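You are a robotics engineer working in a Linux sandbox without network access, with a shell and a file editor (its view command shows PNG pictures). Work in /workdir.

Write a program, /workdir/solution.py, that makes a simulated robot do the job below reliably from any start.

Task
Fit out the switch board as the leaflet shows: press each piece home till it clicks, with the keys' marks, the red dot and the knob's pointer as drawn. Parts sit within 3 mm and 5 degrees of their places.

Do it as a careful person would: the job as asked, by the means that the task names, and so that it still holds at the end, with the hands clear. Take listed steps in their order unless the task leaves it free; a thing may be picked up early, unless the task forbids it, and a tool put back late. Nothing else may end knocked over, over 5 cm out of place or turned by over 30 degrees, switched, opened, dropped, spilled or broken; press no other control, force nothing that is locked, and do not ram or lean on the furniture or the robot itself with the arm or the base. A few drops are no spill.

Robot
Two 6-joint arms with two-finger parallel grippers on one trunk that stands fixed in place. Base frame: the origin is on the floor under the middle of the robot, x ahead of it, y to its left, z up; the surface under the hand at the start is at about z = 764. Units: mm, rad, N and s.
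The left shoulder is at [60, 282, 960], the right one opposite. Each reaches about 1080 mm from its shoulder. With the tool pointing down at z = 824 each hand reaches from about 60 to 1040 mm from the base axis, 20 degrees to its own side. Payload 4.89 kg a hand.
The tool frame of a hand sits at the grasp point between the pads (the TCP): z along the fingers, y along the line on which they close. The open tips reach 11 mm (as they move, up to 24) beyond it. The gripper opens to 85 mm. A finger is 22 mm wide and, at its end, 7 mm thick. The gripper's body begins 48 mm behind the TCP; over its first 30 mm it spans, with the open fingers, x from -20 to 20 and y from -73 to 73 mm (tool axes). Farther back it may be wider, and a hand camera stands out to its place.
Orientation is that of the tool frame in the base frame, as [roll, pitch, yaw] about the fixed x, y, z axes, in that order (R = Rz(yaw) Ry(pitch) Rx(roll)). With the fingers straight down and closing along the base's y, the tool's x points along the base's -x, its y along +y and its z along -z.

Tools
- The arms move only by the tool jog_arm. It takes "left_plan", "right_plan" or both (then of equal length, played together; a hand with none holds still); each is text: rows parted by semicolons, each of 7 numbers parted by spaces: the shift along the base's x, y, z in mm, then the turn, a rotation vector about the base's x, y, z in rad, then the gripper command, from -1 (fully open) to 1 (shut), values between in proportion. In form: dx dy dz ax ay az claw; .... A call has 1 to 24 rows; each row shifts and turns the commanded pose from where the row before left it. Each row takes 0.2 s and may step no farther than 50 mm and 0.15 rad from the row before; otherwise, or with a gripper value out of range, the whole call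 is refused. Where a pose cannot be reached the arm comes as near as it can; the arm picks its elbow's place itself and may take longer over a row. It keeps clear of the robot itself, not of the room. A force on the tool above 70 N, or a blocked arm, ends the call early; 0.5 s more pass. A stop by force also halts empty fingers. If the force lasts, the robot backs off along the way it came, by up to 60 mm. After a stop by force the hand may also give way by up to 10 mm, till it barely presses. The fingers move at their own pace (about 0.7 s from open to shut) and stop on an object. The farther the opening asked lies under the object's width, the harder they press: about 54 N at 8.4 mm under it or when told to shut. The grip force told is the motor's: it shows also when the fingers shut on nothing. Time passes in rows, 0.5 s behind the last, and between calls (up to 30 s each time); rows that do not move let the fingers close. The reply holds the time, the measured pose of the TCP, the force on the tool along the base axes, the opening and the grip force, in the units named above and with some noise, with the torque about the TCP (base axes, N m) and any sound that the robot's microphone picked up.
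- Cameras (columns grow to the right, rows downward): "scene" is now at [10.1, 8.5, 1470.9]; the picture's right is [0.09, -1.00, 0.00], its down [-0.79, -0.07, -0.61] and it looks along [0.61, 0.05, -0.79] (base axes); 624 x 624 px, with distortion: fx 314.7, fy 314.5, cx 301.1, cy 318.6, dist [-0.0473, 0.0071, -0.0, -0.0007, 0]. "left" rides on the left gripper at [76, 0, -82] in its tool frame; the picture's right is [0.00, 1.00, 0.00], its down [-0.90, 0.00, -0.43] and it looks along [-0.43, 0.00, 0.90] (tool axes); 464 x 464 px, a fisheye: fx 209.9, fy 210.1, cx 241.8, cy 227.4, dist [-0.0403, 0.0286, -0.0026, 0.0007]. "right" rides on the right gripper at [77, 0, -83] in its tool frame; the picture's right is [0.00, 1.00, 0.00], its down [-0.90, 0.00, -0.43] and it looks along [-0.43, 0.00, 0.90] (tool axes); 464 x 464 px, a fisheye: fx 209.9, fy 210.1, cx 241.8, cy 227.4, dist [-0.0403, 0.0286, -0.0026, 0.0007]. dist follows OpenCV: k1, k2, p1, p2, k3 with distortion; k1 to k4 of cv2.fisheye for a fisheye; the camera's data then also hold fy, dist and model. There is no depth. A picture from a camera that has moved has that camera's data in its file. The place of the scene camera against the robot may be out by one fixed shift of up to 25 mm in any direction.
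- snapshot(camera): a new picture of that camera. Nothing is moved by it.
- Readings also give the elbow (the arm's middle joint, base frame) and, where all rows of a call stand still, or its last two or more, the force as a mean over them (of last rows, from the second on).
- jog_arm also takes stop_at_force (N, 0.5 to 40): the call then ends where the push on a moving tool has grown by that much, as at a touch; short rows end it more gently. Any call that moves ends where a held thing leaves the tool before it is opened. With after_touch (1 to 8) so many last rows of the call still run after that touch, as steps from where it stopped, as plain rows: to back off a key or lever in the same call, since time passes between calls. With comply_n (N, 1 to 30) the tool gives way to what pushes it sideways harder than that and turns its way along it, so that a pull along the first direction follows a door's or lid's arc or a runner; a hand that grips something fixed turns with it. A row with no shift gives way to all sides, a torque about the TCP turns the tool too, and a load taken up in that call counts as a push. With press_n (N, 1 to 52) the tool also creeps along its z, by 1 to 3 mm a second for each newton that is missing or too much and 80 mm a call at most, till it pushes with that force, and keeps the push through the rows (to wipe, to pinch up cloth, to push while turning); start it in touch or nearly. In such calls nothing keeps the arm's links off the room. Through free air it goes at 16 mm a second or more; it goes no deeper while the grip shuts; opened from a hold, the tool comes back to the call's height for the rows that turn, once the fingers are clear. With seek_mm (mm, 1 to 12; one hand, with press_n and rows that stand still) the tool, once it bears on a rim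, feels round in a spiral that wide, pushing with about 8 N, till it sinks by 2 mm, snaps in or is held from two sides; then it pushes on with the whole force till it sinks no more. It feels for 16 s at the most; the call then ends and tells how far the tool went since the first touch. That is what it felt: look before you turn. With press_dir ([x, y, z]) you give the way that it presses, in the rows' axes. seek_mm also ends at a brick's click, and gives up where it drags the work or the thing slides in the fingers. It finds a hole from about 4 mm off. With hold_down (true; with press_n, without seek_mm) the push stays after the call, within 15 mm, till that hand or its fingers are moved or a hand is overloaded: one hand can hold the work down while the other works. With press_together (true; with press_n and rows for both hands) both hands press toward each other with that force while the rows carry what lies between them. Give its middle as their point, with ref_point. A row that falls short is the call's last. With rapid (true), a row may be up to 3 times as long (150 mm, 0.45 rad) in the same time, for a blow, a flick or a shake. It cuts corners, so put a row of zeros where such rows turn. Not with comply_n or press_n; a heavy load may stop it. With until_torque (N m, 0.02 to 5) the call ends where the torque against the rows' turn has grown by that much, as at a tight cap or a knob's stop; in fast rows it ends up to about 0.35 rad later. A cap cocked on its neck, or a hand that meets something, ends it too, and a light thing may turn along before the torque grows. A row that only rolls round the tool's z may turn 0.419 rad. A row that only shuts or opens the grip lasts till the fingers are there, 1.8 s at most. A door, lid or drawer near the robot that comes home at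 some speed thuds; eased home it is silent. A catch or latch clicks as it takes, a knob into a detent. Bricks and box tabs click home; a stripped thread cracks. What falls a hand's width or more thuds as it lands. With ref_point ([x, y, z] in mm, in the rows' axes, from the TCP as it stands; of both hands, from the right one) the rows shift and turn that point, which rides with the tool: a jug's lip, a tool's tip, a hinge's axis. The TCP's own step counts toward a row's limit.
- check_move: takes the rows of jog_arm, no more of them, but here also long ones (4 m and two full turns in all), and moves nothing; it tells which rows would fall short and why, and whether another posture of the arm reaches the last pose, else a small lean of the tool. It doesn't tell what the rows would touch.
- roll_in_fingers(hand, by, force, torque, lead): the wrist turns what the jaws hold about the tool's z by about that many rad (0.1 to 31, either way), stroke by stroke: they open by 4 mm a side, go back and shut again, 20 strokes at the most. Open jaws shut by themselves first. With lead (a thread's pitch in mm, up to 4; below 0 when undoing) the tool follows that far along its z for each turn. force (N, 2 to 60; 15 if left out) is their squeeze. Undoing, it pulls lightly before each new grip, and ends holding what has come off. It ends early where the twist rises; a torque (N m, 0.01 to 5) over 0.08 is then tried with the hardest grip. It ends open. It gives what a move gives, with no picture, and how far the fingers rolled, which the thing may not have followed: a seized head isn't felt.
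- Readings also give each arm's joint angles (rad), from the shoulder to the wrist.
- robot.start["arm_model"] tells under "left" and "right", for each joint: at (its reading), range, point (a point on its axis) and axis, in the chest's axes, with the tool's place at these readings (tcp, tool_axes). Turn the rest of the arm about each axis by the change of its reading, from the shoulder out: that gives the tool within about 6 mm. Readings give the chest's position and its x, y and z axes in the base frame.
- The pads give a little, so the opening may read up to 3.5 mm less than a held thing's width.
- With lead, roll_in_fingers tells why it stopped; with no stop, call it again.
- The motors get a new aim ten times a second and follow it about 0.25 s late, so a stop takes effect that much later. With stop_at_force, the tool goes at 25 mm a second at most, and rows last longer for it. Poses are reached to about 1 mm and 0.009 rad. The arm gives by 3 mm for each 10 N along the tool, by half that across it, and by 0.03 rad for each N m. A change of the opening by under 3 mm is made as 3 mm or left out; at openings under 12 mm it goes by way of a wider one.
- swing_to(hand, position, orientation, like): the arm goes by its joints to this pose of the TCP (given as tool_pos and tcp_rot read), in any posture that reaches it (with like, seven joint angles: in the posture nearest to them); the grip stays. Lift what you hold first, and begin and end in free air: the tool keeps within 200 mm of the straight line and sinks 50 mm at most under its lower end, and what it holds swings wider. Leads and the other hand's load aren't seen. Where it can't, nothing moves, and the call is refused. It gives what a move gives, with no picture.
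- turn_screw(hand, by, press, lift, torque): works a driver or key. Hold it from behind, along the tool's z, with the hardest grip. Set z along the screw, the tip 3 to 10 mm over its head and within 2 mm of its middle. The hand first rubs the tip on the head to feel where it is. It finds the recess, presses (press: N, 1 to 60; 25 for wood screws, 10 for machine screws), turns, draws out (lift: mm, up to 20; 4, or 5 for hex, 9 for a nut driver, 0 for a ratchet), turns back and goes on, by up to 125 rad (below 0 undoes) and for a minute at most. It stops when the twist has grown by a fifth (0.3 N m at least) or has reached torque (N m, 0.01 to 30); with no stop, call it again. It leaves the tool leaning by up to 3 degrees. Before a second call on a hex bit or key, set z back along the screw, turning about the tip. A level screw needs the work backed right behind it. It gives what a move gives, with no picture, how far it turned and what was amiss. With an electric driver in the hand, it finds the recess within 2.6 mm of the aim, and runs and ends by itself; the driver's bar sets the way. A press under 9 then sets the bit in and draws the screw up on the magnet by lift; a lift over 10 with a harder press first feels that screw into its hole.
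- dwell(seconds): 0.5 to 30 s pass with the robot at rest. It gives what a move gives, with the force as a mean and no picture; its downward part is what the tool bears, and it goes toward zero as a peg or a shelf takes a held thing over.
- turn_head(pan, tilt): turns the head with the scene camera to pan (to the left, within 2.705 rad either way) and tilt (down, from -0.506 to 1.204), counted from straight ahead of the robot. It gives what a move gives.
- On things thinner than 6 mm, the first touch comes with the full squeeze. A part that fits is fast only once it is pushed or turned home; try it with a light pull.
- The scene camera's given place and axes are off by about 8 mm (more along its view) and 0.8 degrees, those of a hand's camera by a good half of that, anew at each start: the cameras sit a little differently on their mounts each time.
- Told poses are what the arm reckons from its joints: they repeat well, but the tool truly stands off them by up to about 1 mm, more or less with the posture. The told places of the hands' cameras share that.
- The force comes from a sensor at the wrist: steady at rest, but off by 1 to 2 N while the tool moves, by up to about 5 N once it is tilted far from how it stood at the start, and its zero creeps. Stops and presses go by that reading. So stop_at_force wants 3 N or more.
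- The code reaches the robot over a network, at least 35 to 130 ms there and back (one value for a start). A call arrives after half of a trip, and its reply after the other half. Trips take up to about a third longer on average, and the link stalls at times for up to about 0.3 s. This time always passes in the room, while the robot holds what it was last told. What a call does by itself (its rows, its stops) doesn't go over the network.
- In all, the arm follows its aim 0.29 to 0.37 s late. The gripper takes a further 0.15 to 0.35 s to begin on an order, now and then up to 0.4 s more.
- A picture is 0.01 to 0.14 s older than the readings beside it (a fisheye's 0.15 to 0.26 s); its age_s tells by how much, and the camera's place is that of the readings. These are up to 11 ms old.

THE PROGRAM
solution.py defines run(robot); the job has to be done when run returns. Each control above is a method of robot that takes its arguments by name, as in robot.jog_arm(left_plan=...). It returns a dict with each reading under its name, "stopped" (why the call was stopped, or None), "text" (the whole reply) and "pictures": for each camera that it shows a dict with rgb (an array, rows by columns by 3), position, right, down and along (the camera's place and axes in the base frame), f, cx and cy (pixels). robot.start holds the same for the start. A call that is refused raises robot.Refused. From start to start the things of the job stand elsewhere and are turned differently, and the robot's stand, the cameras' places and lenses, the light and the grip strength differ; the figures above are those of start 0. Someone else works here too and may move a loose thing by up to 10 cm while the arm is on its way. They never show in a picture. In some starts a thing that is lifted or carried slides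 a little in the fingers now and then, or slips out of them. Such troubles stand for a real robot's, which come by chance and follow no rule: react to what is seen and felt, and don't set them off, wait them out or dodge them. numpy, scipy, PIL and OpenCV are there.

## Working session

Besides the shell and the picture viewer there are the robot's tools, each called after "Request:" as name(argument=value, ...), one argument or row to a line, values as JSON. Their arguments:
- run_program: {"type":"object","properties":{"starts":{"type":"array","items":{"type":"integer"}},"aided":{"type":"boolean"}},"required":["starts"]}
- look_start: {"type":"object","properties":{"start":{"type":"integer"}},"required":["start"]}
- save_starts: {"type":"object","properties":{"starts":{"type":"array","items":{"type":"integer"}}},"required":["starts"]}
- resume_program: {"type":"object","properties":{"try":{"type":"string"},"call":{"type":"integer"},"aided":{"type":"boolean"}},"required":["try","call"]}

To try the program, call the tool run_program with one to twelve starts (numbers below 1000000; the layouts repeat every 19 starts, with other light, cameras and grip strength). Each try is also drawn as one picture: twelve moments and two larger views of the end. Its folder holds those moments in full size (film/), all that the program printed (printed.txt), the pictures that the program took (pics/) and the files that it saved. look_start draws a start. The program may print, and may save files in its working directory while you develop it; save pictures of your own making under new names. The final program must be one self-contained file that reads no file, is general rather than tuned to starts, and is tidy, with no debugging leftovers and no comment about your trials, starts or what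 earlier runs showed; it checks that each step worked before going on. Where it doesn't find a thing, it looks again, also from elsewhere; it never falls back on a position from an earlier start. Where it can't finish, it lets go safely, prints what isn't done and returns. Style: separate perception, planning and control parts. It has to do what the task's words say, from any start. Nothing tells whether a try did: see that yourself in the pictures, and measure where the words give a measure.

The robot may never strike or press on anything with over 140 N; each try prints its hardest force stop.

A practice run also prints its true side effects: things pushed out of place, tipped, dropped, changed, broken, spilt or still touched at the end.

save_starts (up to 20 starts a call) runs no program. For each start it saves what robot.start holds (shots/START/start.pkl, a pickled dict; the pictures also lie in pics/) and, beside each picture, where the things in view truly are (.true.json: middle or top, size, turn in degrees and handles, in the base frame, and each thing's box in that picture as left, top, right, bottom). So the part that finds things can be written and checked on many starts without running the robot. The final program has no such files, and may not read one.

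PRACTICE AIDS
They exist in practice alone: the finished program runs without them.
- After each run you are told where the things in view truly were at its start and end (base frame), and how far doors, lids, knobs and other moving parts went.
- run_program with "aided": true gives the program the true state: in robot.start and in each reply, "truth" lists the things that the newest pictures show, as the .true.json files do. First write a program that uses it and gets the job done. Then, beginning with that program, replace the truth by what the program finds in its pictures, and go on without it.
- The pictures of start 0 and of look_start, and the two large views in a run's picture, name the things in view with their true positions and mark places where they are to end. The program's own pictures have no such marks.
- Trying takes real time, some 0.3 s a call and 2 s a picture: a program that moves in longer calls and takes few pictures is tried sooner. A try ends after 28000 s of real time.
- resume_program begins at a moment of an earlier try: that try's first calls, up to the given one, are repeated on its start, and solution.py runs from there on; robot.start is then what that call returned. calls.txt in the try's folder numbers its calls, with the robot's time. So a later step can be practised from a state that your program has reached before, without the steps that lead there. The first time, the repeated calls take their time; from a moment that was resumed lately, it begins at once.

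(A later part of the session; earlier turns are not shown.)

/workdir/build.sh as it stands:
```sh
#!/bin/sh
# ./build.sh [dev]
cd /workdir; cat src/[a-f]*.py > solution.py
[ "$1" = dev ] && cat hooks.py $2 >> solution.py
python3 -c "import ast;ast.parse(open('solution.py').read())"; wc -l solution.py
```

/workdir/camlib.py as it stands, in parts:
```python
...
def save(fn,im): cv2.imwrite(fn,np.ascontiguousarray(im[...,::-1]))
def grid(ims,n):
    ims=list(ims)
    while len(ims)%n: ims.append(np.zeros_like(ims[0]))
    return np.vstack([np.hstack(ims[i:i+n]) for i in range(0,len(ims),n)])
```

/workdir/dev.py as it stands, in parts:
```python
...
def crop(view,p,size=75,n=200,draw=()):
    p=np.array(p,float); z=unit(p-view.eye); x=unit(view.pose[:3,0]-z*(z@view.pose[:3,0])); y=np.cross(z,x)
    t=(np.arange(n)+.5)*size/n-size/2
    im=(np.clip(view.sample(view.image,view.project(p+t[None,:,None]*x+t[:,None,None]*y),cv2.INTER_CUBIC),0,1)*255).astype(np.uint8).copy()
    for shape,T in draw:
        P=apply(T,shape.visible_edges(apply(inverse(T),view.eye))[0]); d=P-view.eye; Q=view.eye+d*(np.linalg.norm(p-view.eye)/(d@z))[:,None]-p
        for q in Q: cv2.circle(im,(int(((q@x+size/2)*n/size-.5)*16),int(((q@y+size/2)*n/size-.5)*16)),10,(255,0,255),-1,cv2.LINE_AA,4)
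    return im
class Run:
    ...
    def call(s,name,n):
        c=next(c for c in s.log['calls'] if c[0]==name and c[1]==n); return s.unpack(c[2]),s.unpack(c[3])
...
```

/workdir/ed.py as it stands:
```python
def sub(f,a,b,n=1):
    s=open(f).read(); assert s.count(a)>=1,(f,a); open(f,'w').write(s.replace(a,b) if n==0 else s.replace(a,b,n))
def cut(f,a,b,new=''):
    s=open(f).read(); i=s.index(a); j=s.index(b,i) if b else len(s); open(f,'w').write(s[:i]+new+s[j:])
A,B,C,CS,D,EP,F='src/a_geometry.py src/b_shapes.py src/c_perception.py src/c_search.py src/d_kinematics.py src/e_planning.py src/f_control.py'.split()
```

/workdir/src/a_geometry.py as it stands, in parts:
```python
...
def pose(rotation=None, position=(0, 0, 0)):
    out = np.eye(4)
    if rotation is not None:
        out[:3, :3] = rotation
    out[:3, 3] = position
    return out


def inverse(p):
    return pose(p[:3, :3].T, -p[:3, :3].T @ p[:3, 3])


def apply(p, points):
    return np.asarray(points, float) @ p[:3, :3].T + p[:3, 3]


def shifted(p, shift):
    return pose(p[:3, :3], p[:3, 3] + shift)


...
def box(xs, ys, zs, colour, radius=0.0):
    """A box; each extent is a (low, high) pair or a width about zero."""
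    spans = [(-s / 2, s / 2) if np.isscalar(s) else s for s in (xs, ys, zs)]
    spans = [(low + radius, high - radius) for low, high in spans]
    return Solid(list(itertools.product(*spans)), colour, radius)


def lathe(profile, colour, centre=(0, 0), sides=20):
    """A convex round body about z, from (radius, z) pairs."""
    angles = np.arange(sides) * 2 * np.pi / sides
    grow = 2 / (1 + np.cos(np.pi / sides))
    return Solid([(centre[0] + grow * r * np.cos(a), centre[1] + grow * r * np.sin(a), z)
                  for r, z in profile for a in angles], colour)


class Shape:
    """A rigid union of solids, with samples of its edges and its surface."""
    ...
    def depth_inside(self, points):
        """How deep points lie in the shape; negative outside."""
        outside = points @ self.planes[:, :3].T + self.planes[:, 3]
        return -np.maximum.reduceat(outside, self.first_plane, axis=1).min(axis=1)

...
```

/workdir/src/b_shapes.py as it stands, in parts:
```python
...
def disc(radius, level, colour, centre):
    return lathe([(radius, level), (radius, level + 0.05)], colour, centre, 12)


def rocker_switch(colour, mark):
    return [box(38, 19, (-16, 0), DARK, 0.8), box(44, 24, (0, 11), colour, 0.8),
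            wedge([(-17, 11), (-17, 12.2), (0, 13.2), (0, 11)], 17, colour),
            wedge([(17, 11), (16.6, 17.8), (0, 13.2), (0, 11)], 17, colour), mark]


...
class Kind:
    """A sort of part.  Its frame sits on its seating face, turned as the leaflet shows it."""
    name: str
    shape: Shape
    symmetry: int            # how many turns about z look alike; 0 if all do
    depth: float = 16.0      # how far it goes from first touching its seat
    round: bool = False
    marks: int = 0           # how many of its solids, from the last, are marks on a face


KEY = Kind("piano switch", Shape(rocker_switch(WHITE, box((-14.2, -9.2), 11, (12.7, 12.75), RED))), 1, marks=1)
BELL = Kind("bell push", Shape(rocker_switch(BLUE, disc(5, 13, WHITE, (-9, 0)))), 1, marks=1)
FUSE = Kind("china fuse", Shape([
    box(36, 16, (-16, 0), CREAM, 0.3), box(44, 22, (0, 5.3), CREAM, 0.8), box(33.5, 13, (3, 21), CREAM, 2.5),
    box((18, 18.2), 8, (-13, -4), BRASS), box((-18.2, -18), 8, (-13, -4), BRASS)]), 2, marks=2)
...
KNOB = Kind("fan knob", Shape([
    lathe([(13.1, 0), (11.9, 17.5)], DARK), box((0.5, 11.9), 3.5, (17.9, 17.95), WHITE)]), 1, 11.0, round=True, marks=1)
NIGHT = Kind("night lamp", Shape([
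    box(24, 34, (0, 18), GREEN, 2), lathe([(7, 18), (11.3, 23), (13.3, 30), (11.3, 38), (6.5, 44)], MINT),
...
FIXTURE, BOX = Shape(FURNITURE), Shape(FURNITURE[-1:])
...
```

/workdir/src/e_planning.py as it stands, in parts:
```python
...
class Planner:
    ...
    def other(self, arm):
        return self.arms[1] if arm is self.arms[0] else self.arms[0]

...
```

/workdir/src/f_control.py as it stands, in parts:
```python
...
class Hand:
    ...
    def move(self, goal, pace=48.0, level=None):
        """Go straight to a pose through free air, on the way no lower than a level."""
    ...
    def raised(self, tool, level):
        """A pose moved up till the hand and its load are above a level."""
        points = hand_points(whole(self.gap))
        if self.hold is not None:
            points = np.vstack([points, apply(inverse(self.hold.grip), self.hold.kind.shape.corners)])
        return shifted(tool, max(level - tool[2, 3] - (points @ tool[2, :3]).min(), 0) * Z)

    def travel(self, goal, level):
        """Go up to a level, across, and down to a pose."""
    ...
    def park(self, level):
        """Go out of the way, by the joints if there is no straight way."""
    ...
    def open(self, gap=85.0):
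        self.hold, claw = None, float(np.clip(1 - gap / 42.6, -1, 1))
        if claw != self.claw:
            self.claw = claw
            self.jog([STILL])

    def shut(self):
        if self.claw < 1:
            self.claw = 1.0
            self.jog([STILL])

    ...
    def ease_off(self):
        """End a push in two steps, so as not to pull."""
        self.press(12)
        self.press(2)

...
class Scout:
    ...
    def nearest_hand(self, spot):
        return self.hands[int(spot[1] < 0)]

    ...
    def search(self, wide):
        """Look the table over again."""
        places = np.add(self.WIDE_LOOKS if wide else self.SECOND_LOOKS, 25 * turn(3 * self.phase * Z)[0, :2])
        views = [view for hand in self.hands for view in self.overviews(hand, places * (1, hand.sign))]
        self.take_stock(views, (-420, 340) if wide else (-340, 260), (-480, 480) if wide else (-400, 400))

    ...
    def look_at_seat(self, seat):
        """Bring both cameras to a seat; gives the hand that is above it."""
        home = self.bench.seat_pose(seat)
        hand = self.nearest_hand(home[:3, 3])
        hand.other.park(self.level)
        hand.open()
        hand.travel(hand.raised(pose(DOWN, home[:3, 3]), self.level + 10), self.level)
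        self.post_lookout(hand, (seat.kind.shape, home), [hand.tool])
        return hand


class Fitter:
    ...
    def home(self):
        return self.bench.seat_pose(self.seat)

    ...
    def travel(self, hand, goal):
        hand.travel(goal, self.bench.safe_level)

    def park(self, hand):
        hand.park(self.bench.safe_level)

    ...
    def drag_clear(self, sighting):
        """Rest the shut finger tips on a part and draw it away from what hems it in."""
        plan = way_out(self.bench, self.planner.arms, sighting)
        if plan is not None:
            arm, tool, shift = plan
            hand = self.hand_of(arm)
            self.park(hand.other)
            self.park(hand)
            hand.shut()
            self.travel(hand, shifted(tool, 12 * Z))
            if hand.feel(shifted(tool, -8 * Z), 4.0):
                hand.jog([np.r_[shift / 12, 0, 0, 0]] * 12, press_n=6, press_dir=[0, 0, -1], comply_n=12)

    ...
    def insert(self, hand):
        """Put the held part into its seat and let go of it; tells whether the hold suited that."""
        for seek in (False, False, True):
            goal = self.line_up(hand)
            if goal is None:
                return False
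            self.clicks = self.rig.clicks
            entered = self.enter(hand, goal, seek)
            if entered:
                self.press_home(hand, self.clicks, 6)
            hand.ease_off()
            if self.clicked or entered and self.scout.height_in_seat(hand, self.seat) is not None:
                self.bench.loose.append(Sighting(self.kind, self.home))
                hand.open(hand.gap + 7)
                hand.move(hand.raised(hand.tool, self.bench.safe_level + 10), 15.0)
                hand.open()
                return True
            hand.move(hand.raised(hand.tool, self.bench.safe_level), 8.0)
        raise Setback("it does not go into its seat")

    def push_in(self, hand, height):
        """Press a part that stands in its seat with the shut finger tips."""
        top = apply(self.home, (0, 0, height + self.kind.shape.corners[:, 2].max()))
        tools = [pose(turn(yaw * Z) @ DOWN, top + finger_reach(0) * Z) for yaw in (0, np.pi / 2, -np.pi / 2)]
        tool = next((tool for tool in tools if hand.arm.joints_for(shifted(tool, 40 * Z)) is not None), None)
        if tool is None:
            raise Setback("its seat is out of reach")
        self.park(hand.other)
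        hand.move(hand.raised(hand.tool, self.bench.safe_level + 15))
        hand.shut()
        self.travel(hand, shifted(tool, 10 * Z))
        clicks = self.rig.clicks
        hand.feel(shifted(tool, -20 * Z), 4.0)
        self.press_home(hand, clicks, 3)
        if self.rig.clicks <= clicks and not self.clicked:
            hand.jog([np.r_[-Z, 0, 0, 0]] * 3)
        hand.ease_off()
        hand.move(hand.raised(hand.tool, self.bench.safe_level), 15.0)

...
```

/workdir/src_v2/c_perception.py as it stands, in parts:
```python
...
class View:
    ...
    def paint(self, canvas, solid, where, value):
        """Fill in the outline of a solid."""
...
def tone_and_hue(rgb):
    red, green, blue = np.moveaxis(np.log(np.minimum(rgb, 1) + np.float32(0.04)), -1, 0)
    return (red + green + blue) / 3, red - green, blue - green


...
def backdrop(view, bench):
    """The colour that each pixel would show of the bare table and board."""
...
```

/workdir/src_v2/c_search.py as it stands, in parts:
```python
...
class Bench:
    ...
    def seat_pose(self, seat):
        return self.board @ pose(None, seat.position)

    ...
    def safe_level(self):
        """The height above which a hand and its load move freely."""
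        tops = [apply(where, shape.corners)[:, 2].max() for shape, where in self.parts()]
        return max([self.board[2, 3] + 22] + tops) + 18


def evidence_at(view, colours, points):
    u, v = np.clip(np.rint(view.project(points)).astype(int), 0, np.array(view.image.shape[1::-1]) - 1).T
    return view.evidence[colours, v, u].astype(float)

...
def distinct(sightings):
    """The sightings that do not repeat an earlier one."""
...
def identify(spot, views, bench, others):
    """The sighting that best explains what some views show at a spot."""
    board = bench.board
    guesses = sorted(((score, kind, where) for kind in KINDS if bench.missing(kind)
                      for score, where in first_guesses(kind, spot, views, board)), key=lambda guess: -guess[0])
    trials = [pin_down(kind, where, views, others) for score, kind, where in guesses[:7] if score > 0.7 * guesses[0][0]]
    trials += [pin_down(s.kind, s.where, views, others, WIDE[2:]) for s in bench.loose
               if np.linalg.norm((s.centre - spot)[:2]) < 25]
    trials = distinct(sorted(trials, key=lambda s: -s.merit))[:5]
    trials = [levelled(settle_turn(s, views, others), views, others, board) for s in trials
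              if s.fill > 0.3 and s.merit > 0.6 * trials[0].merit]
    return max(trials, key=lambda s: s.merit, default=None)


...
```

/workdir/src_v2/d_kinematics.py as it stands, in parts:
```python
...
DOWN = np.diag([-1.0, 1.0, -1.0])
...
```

```bash
cd /workdir && sed -n '/\[1080 #539/,/\[1170 /p' runs/016_start72/trace.txt | grep -v "lookout\|^   " | cut -c1-180 | head -36; python3 - <<'E'
import pickle
from dev import *
r=Run('016_start72')
for c in r.log['calls']:
    if c[0]=='find_seated' and 330<c[1]<600:
        print(c[1],[(t['name'][:6],t['centre'],t['tilt'],t['yaw']) for t in c[4] if t['name']=='switch board' or t['name']=='piano switch' and abs(t['centre'][0]-730)<10])
ims=[]
for n in (443,463,524):
    (k,home,views,*_),_=r.call('find_seated',n)
    ims+=[crop(v,home[:3,3],120,330) for v in views]
save('pics/a.png',grid(ims,4))
E
```

```text
[1080 #539] push_in PUSHED (0.1s)
[1093 #543] feel left touch=False off [-0.1 -0.2 -1. ] F[-0.2 -1.2  0.7] (0.0s)
[1093 #545] track_board [ 0.1  0.4 -0. ] 0.15 s0.94 n339 (0.1s)
[1093 #545] track_board [-0.1 -0.8 -0.1] -0.00 s0.96 n235 (0.1s)
[1093 #545] find_seated piano switch [729.2 -70.2 814.8] tilt0 yaw0 m1373 f1.53 s0.58 l0.02 k0.38 ERR[1.2 0.8 0.8] t0 y0 off [-0.2 -0.3  1.5] (0.1s)
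[1106 #551] feel right touch=False off [0.  0.4 0.5] F[ 1.6 -1.6  1.8] (0.0s)
[1108 #552] feel right touch=True off [ 0.6 -0.3 19.1] F[ 1.7 -1.7  2.8] (0.0s)
[1110 #553] press 24 {'comply_n': 3} [730.5 -69.8 853.8] F[-1.  -1.6 24.5] gap0.0 (0.0s)
[1111 #554] press 33 {'comply_n': 3} [730.3 -69.7 853.6] F[-2.4 -2.4 33.1] gap0.0 (0.0s)
[1113 #555] press 42 {'comply_n': 3} [729.6 -69.5 853.3] F[-0.9 -3.3 42.3] gap0.0 (0.0s)
[1115 #556] press 52 {'comply_n': 3} [728.6 -69.6 852.6] F[-1.3 -2.4 49.7] gap0.0 (0.0s)
[1116 #557] call ['heard: snap'] None (0.0s)
[1118 #558] press 12 {} [727.5 -70.  852.7] F[ 6.6  2.  13. ] gap0.0 (0.0s)
[1119 #559] press 2 {} [725.5 -71.  852.8] F[ 1.8 -1.5  1.1] gap0.0 (0.0s)
[1121 #560] push_in PUSHED (0.1s)
[1133 #564] feel left touch=False off [0.  0.5 1.5] F[-0.4 -1.5 -0.1] (0.0s)
[1133 #566] track_board [ 0.1 -0.1 -0.1] 0.19 s0.95 n339 (0.1s)
[1133 #566] track_board [-0.2 -0.6  0.1] -0.03 s0.95 n236 (0.1s)
[1133 #566] find_seated piano switch [729.5 -70.  813.5] tilt0 yaw0 m1312 f1.50 s0.60 l0.04 k0.38 ERR[ 0.5 -0.   0.5] t0 y0 off [-0.  -0.1  0.3] (0.1s)
[1133 #566] fill ======== piano switch None (24.8s)
[1133 #566] ATTEMPT bell push
[1133 #566] pick bell push [673.2 209.5 789.2] L cost0.93 w44/58 firm0.70 skew0.00 lean0.00 toollean0.00 at[673.2 211.  811.9] (1.1s)
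[1147 #573] find_parts :
[1147 #573] pick bell push [673.4 209.7 789.2] L cost0.93 w44/58 firm0.70 skew0.00 lean0.00 toollean0.00 at[673.4 211.2 811.9] (0.8s)
[1154 #576] feel left touch=False off [0.1 0.1 0.3] F[-0.2 -0.1 -0.1] (0.0s)
[1154 #577] refine [ 0.   0.1 -0. ] [ 0.  -0.  -0.1] ERR[ 0.5 -0.2  0.2] t0 y0 (0.1s)
[1157 #578] feel left touch=False off [ 0.1 -0.2  0.3] F[0.1 0.2 0. ] (0.0s)
[1161 #579] feel left touch=False off [-0.1 -0.2 -0.3] F[0.1 0.2 0.1] (0.0s)
[1163 #580] shut left gap 44.0 F[0.1 0.  0.1] (0.0s)
[1174 #587] track_board [-0.8 -0.9 -0.5] -0.03 s0.95 n362 (0.1s)
[1174 #587] track_board [-0.1  0.3 -0.1] 0.21 s0.92 n330 (0.1s)
[1174 #587] find_held bell push [ 730.  -110.4  869.4] tilt2 yaw0 m1312 f0.96 s0.64 l0.00 k0.29 ERR[-0.  -0.4  0.4] t2 y0 slid [-0.4  0.6 -0.2] [0.3 1.7 0.3] (0.3s)
[1174 #587] line_up home [ 727.9 -108.7  835.1] lean 1.6 (1.1s)
[1178 #588] feel left touch=False off [ 0.  -0.1 -0.3] F[-0.1  0.2  0.2] (0.0s)
[1181 #589] feel left touch=True off [0.3 0.  2.1] F[0.1 0.1 0.9] (0.0s)
[1183 #590] call ['heard: snap'] None (0.0s)
351 [('piano ', [729.0, 10.0, 813.0], 0, -90.0), ('piano ', [729.0, 50.0, 813.0], 0, -90.0), ('piano ', [729.0, -30.0, 813.0], 0, -90.0), ('switch', [693.0, -30.0, 792.0], 0, -90.0), ('piano ', [729.0, -30.0, 869.0], 1, -90.0), ('piano ', [729.0, 9.0, 870.0], 1, -90.0), ('piano ', [731.0, 50.0, 869.0], 1, -89.0)]
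409 [('piano ', [729.0, 9.0, 813.0], 0, -90.0), ('piano ', [729.0, 49.0, 813.0], 0, -90.0), ('piano ', [729.0, -31.0, 813.0], 0, -90.0), ('switch', [693.0, -30.0, 792.0], 0, -90.0), ('piano ', [730.0, -71.0, 864.0], 2, -90.0), ('piano ', [729.0, -30.0, 869.0], 1, -90.0), ('piano ', [729.0, 9.0, 870.0], 1, -90.0), ('piano ', [731.0, 50.0, 869.0], 1, -89.0)]
438 [('piano ', [729.0, 9.0, 813.0], 0, -90.0), ('piano ', [729.0, 49.0, 813.0], 0, -90.0), ('piano ', [728.0, -31.0, 813.0], 0, -90.0), ('piano ', [728.0, -71.0, 815.0], 0, -90.0), ('switch', [692.0, -31.0, 792.0], 0, -90.0), ('piano ', [730.0, -70.0, 869.0], 0, -90.0), ('piano ', [729.0, -30.0, 869.0], 1, -90.0), ('piano ', [729.0, 9.0, 870.0], 1, -90.0), ('piano ', [731.0, 50.0, 869.0], 1, -89.0)]
443 [('piano ', [729.0, 9.0, 813.0], 0, -90.0), ('piano ', [729.0, 49.0, 813.0], 0, -90.0), ('piano ', [728.0, -31.0, 813.0], 0, -90.0), ('piano ', [728.0, -71.0, 814.0], 0, -90.0), ('switch', [692.0, -31.0, 792.0], 0, -90.0), ('piano ', [730.0, -70.0, 869.0], 0, -90.0), ('piano ', [729.0, -30.0, 869.0], 1, -90.0), ('piano ', [729.0, 9.0, 870.0], 1, -90.0), ('piano ', [731.0, 50.0, 869.0], 1, -89.0)]
463 [('piano ', [729.0, 9.0, 813.0], 0, -90.0), ('piano ', [729.0, 49.0, 813.0], 0, -90.0), ('piano ', [728.0, -31.0, 813.0], 0, -90.0), ('piano ', [728.0, -71.0, 814.0], 0, -90.0), ('switch', [692.0, -31.0, 792.0], 0, -90.0), ('piano ', [730.0, -70.0, 869.0], 0, -90.0), ('piano ', [729.0, -30.0, 869.0], 1, -90.0), ('piano ', [729.0, 9.0, 870.0], 1, -90.0), ('piano ', [731.0, 50.0, 869.0], 1, -89.0)]
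484 [('piano ', [729.0, 9.0, 813.0], 0, -90.0), ('piano ', [729.0, 49.0, 813.0], 0, -90.0), ('piano ', [729.0, -31.0, 813.0], 0, -90.0), ('piano ', [728.0, -71.0, 814.0], 0, -90.0), ('switch', [693.0, -31.0, 792.0], 0, -90.0), ('piano ', [730.0, -70.0, 869.0], 0, -90.0), ('piano ', [729.0, -30.0, 869.0], 1, -90.0), ('piano ', [729.0, 9.0, 870.0], 1, -90.0), ('piano ', [731.0, 50.0, 869.0], 1, -89.0)]
524 [('piano ', [729.0, 9.0, 813.0], 0, -90.0), ('piano ', [729.0, 49.0, 813.0], 0, -90.0), ('piano ', [729.0, -31.0, 813.0], 0, -90.0), ('piano ', [728.0, -71.0, 814.0], 0, -90.0), ('switch', [693.0, -30.0, 792.0], 0, -90.0), ('piano ', [730.0, -70.0, 869.0], 0, -90.0), ('piano ', [729.0, -30.0, 869.0], 1, -90.0), ('piano ', [729.0, 9.0, 870.0], 1, -90.0), ('piano ', [731.0, 50.0, 869.0], 1, -89.0)]
545 [('piano ', [729.0, 10.0, 813.0], 0, -90.0), ('piano ', [729.0, 50.0, 813.0], 0, -90.0), ('piano ', [729.0, -30.0, 813.0], 0, -90.0), ('piano ', [728.0, -71.0, 814.0], 0, -90.0), ('switch', [693.0, -30.0, 792.0], 0, -90.0), ('piano ', [730.0, -70.0, 869.0], 0, -90.0), ('piano ', [729.0, -30.0, 869.0], 1, -90.0), ('piano ', [729.0, 9.0, 870.0], 1, -90.0), ('piano ', [731.0, 50.0, 869.0], 1, -89.0)]
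566 [('piano ', [729.0, 10.0, 813.0], 0, -90.0), ('piano ', [729.0, 50.0, 813.0], 0, -90.0), ('piano ', [729.0, -30.0, 813.0], 0, -90.0), ('piano ', [729.0, -70.0, 813.0], 0, -90.0), ('switch', [693.0, -30.0, 792.0], 0, -90.0), ('piano ', [730.0, -70.0, 869.0], 0, -90.0), ('piano ', [729.0, -30.0, 869.0], 1, -90.0), ('piano ', [729.0, 9.0, 870.0], 1, -90.0), ('piano ', [731.0, 50.0, 869.0], 1, -89.0)]
597 [('piano ', [729.0, 9.0, 813.0], 0, -90.0), ('piano ', [729.0, 49.0, 813.0], 0, -90.0), ('piano ', [729.0, -31.0, 813.0], 0, -90.0), ('piano ', [729.0, -71.0, 813.0], 0, -90.0), ('switch', [693.0, -31.0, 792.0], 0, -90.0), ('piano ', [730.0, -70.0, 869.0], 0, -90.0), ('piano ', [729.0, -30.0, 869.0], 1, -90.0), ('piano ', [729.0, 9.0, 870.0], 1, -90.0), ('piano ', [731.0, 50.0, 869.0], 1, -89.0)]
```

View /workdir/pics/a.png

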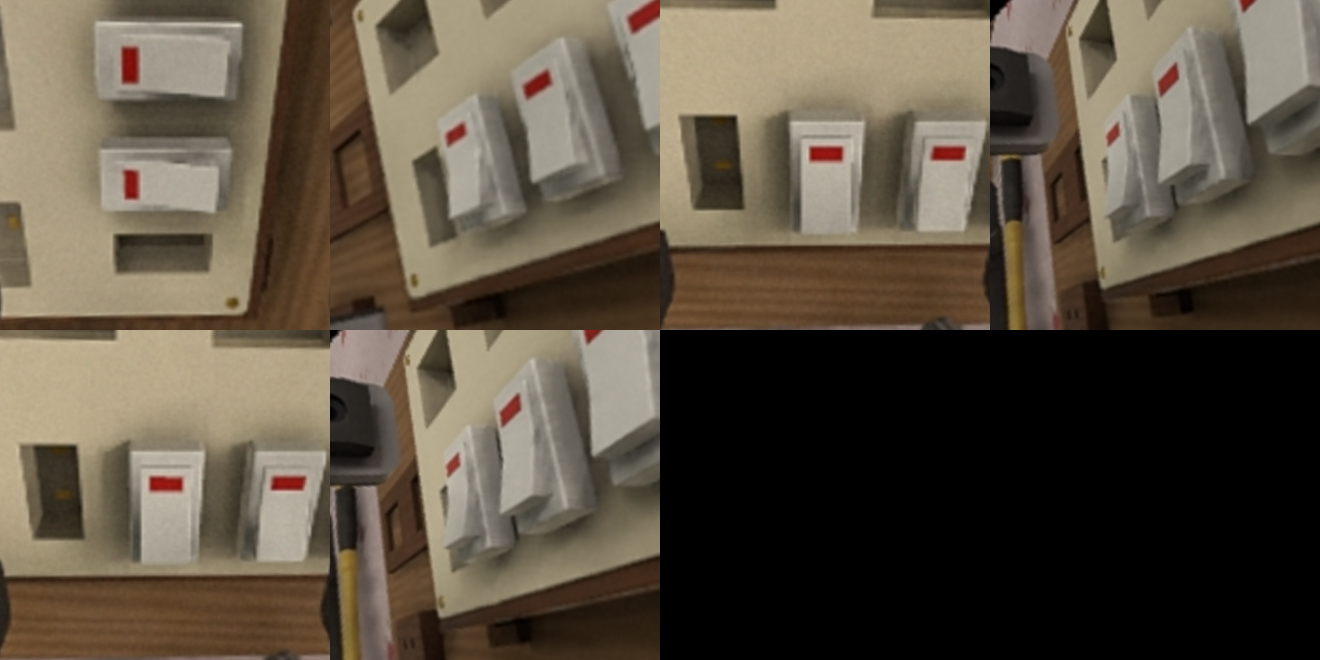

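```bash
cd /workdir && cat > snaps.py <<'E'
import sys,glob,re
for d in sorted(sum((glob.glob(f'/workdir/runs/{a}*') for a in sys.argv[1:]),[])):
    L=open(d+'/trace.txt').read().splitlines(); out=[]; kind=''; seq=''
    for i,l in enumerate(L):
        if 'ATTEMPT' in l: kind=l.split('ATTEMPT ')[1][:2]+l.split()[-1][0]
        m=re.search(r'\] press (\d+)',l)
        if m and int(m[1])>20: seq+='.'
        if 'heard: snap' in l or 'heard: click' in l:
            m=re.search(r'\] (press \d+|feel)',L[i+1]); seq+=(m[1].replace('press ','') if m else '?')
        if 'PUSHED' in l: seq+='P'
        if '========' in l: out.append(kind+':'+seq); seq=''
    print(d[-11:],' '.join(out))
E
python3 snaps.py 013 014 015 016; sed -n '/\[ 23[0-9] /,/\[ 337 /p' runs/016_start72/trace.txt | grep "press\|snap\|line_up\|feel" | cut -c1-150 | tail -12
```

```text
013_start39 pis:.33. pis:..42. pis:.33. pis:.33. bep:24. pil:.33. chf:24. tws:24. far:24. fak:24. nil:24.
013_start40 pis:.33. pis:..33. pis:.33. pis:24. bep:..42. pil:.24. chf:.33. tws:.33. far:24. fak:24. nil:.24.
013_start41 pis:.24. pis:..42. pis:24. pis:.33. bep:24. pil:24. chf:24. tws:24. far:.33. fak:.33. nil:..33.
013_start42 pis:.33. pis:..42. pis:24. pis:.33. bep:.33. pil:24. chf:.33. tws:.33. far:.33. fak:......42. nil:.....feel....P
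013_start43 pis:24. pis:..42. pis:24. pis:24. bep:..42. pil:24. chf:24. tws:24. far:..42. fak:24. nil:...42.
013_start44 pis:.33. pis:.33. pis:24. pis: bep:..33. pil:24. chf:24. tws:24. far:.33. fak:....52. nil:..33. pis:
013_start46 pis:24. pis:.33. pis:24. pis:.33. bep:24. pil:24. chf:.33. tws:.33. far:24. fak:24. nil:24.
013_start47 pis:..33. pis:.33. pis:..42. pis:24. bep:.33. pil:24. chf:24. tws:24. far:..33. fak:24. nil:...42.
014_start44 pis:.33. pis:.33. pis:24. pis:.33. bep:..33. pil:24. chf:24. tws:24. far:..42. fak:24. nil:.....33.P
014_start48 pis:..42. pis:.33. pis:.33. pis:...42. bep:24. pil:24. chf:.33.....P tws:24. far:.33. fak:.33. nil:...42.
014_start50 pis:24. pis:24. pis:.33. pis:.33. bep:...42. pil:24. chf:24. tws:.33. far:.33. fak:24. nil:..33.
014_start51 pis:.33. pis:..33. pis:.33. pis:24. bep:24. pil:24. chf:24. tws:24. far:.33. fak:24. nil:.24.
014_start52 pis:24. pis:..42. pis:24. pis:.33. bep:24. pil:24. chf:24. tws:.33. far:..33. fak:.33. nil:..33.
014_start53 pis:..33. pis:24. pis:..33. pis:.33. bep:.33. pil:.33. chf:24. tws:24. far:..33. fak:24. nil:.24.
014_start54 pis:..33. pis:.33. pis:24. pis:.33. bep:..33. pil:24. chf:24. tws:24. far:24. fak:24. nil:24.
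014_start55 pis:..33. pis:24. pis:24. pis:24. bep:24. pil:24. chf:24. tws:.33. far:.33. fak:24. nil:..33.
014_start56 pis:24. pis:24. pis:24. pis:..33. bep:..33. pil:24. chf:24.....P tws:.33. far:.33. fak:24. nil:..33.
014_start57 pis:..33. pis:.33. pis:..42. pis:.33. bep:24. pil:.33. chf:24.....P tws:24. far:.33. fak:24. nil:..33.
015_start63 pis:..33. pis:.33. pis:.24. pis:24. bep:24. pil:.33. chf:24. tws:24. far:..33. fak:24. nil:.24.
016_start64 pis:.33. pis:24. pis:.......52.P pis:..42. bep:...52.P pil:24. chf: tws:24. far:.33.P fak:24. nil:...52.P chf:.33. nil:
016_start67 pis:..42. pis:.24. pis:..42.P pis:24. bep:24. pil:24. chf: tws:.33. far:.....24.P fak:.33. nil:24.P....P chf:
016_start72 pis:24. pis:24. pis:24. pis:........P....P....P....P....12P bep:24. pil:.33.P chf:24. tws:.33. far:24. fak:24.P nil:..33.
[ 247 #127] feel left touch=False off [-0.  -0.2  0.6] F[-0.2  0.2  0. ] (0.0s)
[ 250 #128] feel left touch=True off [ 0.2 -0.2  1.8] F[-0.1 -0.1  0.9] (0.0s)
[ 251 #129] call ['heard: snap'] None (0.0s)
[ 251 #129] press 24 {'comply_n': 6} [728.8  50.  836.1] F[-6.   2.6 21.5] gap44.0 (0.0s)
[ 253 #130] press 12 {} [728.8  50.  836.1] F[-3.   3.6 12.2] gap44.0 (0.0s)
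[ 255 #131] press 2 {} [728.8  49.8 836.1] F[0.2 1.2 1.2] gap44.0 (0.0s)
[ 279 #144] feel left touch=False off [ 0.8  0.6 -0.1] F[-0.5  0.   0.5] (0.0s)
[ 282 #146] feel left touch=False off [0.1 0.  0.4] F[-0.1  0.5  0.1] (0.0s)
[ 285 #147] feel left touch=False off [ 0.   1.2 -0.1] F[-0.4  0.2  0.6] (0.0s)
[ 299 #153] feel left touch=False off [ 0.3 -0.2  0.1] F[-1.3 -2.   0.4] (0.0s)
[ 307 #157] feel right touch=False off [ 0.5 -0.7  0.7] F[ 1.   2.6 -0.1] (0.0s)
[ 310 #158] feel right touch=False off [ 0.1 -0.1 -0.7] F[1.  1.9 0.1] (0.0s)
```

```bash
cd /workdir && rm -rf src_v3 && cp -r src src_v3 && cat > e1.py <<'E'
from ed import *
sub(B,'''    marks: int = 0           # how many of its solids, from the last, are marks on a face
''','''    marks: int = 0           # how many of its solids, from the last, are marks on a face
    push_at: float = 0.0     # the x at which flat finger tips bear on its middle and not on a raised end
''')
cut(B,'KEY = Kind(','FUSE = Kind(','''KEY = Kind("piano switch", Shape(rocker_switch(WHITE, box((-14.2, -9.2), 11, (12.7, 12.75), RED))),
           1, marks=1, push_at=-10.0)
BELL = Kind("bell push", Shape(rocker_switch(BLUE, disc(5, 13, WHITE, (-9, 0)))), 1, marks=1, push_at=-10.0)
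''')
sub(B,'''    lathe([(13.1, 0), (11.9, 17.5)], DARK), box((0.5, 11.9), 3.5, (17.9, 17.95), WHITE)]), 1, 11.0, round=True, marks=1)''',
'''    lathe([(13.1, 0), (11.9, 17.5)], DARK),
    box((0.5, 11.9), 3.5, (17.9, 17.95), WHITE)]), 1, 11.0, round=True, marks=1)''')
sub(CS,'''        return max([self.board[2, 3] + 22] + tops) + 18
''','''        return max([self.board[2, 3] + 22] + tops) + 18

    def level_over(self, seat):
        """The same with a part standing in a seat, home or not."""
        return max(self.safe_level, apply(self.seat_pose(seat), seat.kind.shape.corners)[:, 2].max() + 18)
''')
sub(F,'''        home = self.bench.seat_pose(seat)
        hand = self.nearest_hand(home[:3, 3])
        hand.other.park(self.level)
        hand.open()
        hand.travel(hand.raised(pose(DOWN, home[:3, 3]), self.level + 10), self.level)
''','''        home, level = self.bench.seat_pose(seat), self.bench.level_over(seat)
        hand = self.nearest_hand(home[:3, 3])
        hand.other.park(level)
        hand.open()
        hand.travel(hand.raised(pose(DOWN, home[:3, 3]), level + 10), level)
''')
sub(F,'''        top = apply(self.home, (0, 0, height + self.kind.shape.corners[:, 2].max()))
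''','''        top = apply(self.home, (self.kind.push_at, 0, height + self.kind.shape.corners[:, 2].max()))
''')
sub(F,'''        self.park(hand.other)
        hand.move(hand.raised(hand.tool, self.bench.safe_level + 15))
        hand.shut()
        self.travel(hand, shifted(tool, 10 * Z))
''','''        level = self.bench.level_over(self.seat)
        self.park(hand.other)
        hand.move(hand.raised(hand.tool, level + 15))
        hand.shut()
        hand.travel(shifted(tool, 10 * Z), level)
''')
sub(F,'''        hand.ease_off()
        hand.move(hand.raised(hand.tool, self.bench.safe_level), 15.0)
''','''        hand.ease_off()
        hand.move(hand.raised(hand.tool, level), 15.0)
''')
E
python3 e1.py && cat > t_a.py <<'E'
from dev import *
def rough(v):
    bench=v.bench; labels=backdrop(v,bench)
    plain=np.uint8(labels==PLATE)*v.clear
    for part in bench.fitted:
        for solid in part.kind.shape.solids: v.paint(plain,solid,part.where,0)
    tone=tone_and_hue(cv2.GaussianBlur(v.image,(0,0),0.9))[0]
    g=np.abs(cv2.morphologyEx(tone,cv2.MORPH_GRADIENT,np.ones((3,3),np.uint8)))
    e=np.uint8(g>0.06)*cv2.erode(plain,np.ones((7,7),np.uint8))
    c=cv2.morphologyEx(e,cv2.MORPH_CLOSE,cv2.getStructuringElement(cv2.MORPH_ELLIPSE,(21,21)))
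    w=copy.copy(v); w.image=np.dstack([e,c,np.clip(g/0.15,0,1)]).astype(np.float32); return w
ims=[]
for name,n in (('016_start67',677),('016_start64',675)):
    r=Run(name)
    (views,bench,xs,ys),_=r.call('find_parts',n)
    ims+=[crop(v,bench.board[:3,3]+(-10,30,0),220,300) for v in views[:4]]+[crop(rough(v),bench.board[:3,3]+(-10,30,0),220,300) for v in views[:4]]
save('pics/a.png',grid(ims,4))
E
python3 t_a.py
```

```text
(no output)
```

View /workdir/pics/a.png

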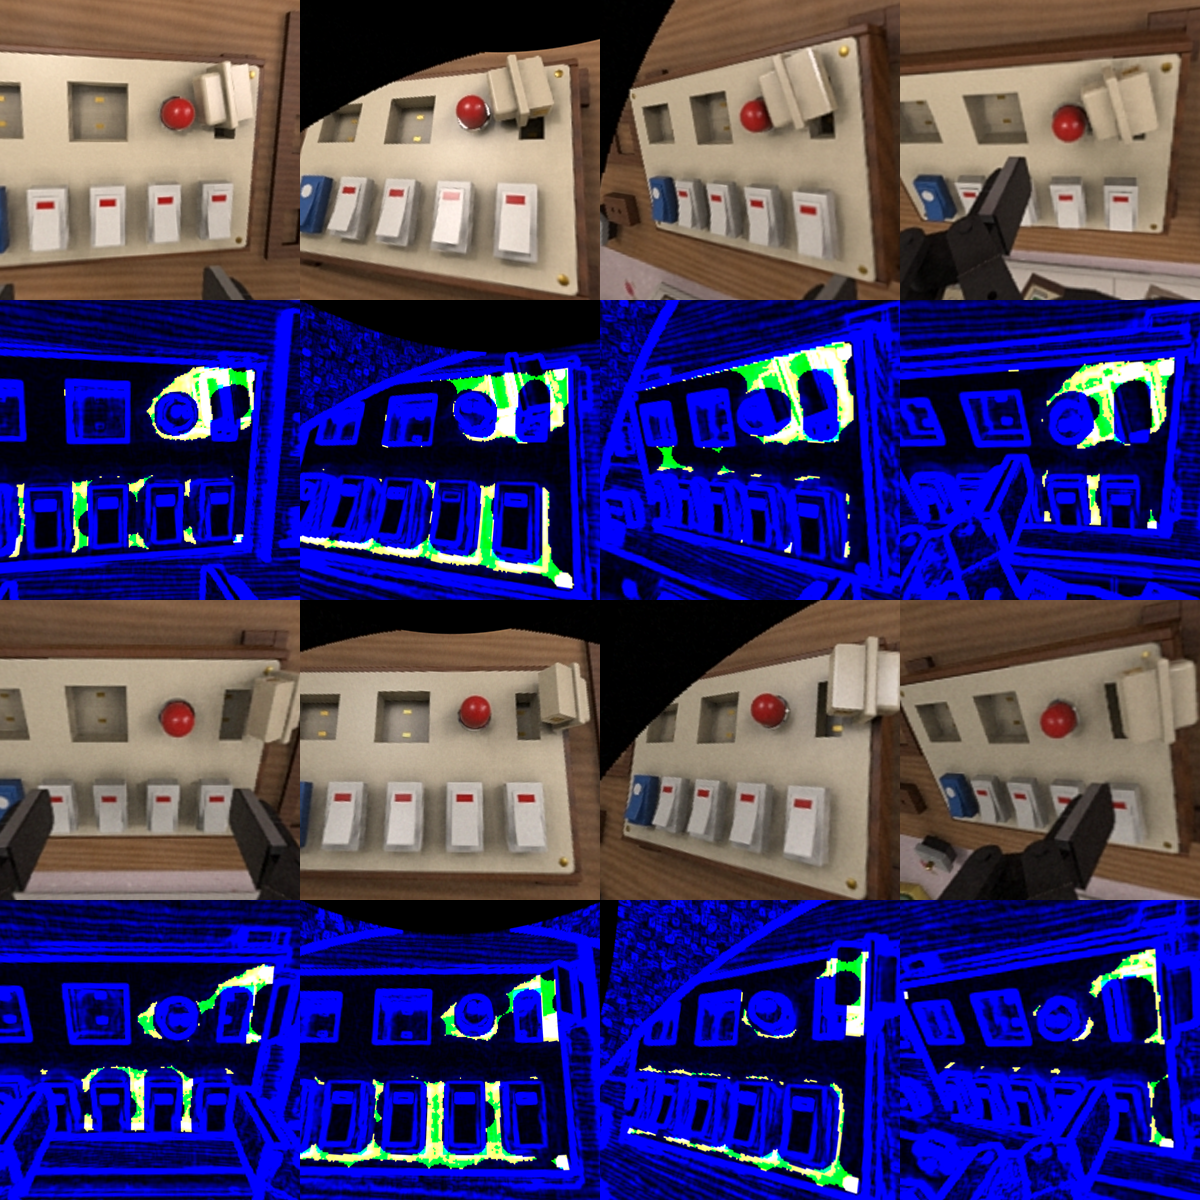

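```bash
cd /workdir && cat > t_a.py <<'E'
from dev import *
def hue(v):
    labels=backdrop(v,v.bench); m=(labels==PLATE)&(v.clear>0)
    t,w,b=tone_and_hue(cv2.GaussianBlur(v.image,(0,0),1.0))
    u=copy.copy(v); u.image=np.dstack([.5+(w-np.median(w[m]))*10,np.full_like(t,.5),.5+(b-np.median(b[m]))*7]).astype(np.float32); return u
ims=[]
for name,n in (('016_start67',677),('016_start64',675)):
    r=Run(name)
    (views,bench,xs,ys),_=r.call('find_parts',n)
    ims+=[crop(hue(v),bench.board[:3,3]+(-30,60,0),160,300) for v in views[:4]]
save('pics/a.png',grid(ims,4))
E
python3 t_a.py
```

```text
(no output)
```

View /workdir/pics/a.png

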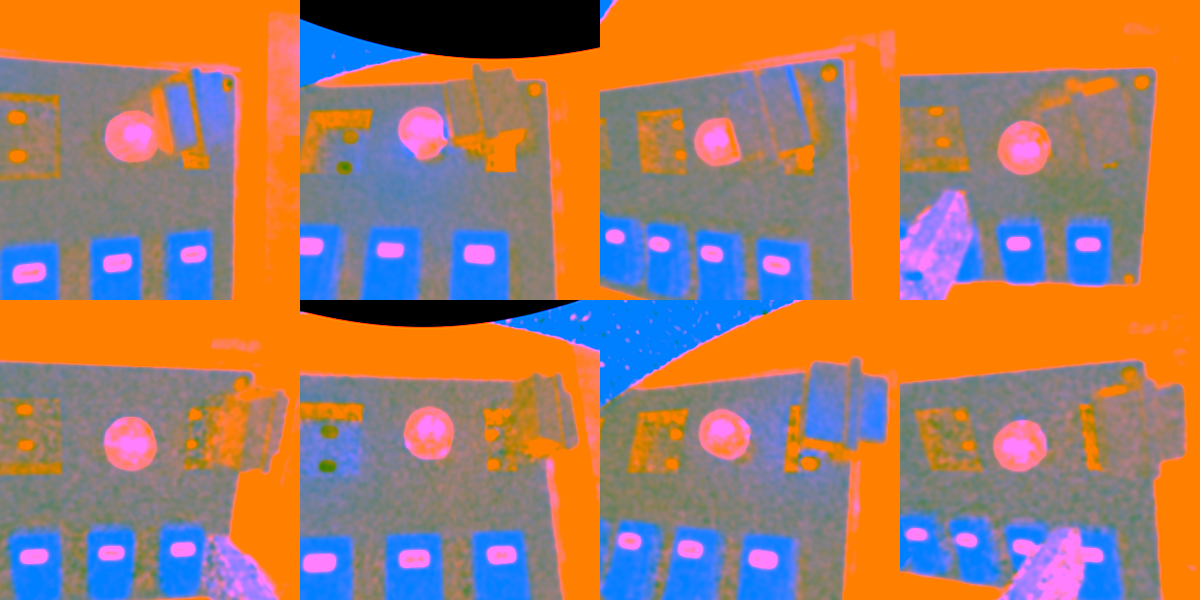

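```bash
cd /workdir && cat > e1.py <<'E'
from ed import *
sub(CS,'''    trials = distinct(sorted(trials, key=lambda s: -s.merit))[:5]
''','''    trials = [s for s in trials if BOX.depth_inside(apply(inverse(board), [s.centre]))[0] < 1]
    trials = distinct(sorted(trials, key=lambda s: -s.merit))[:5]
''')
E
python3 e1.py && ./build.sh dev
```

```text
2482 solution.py
```

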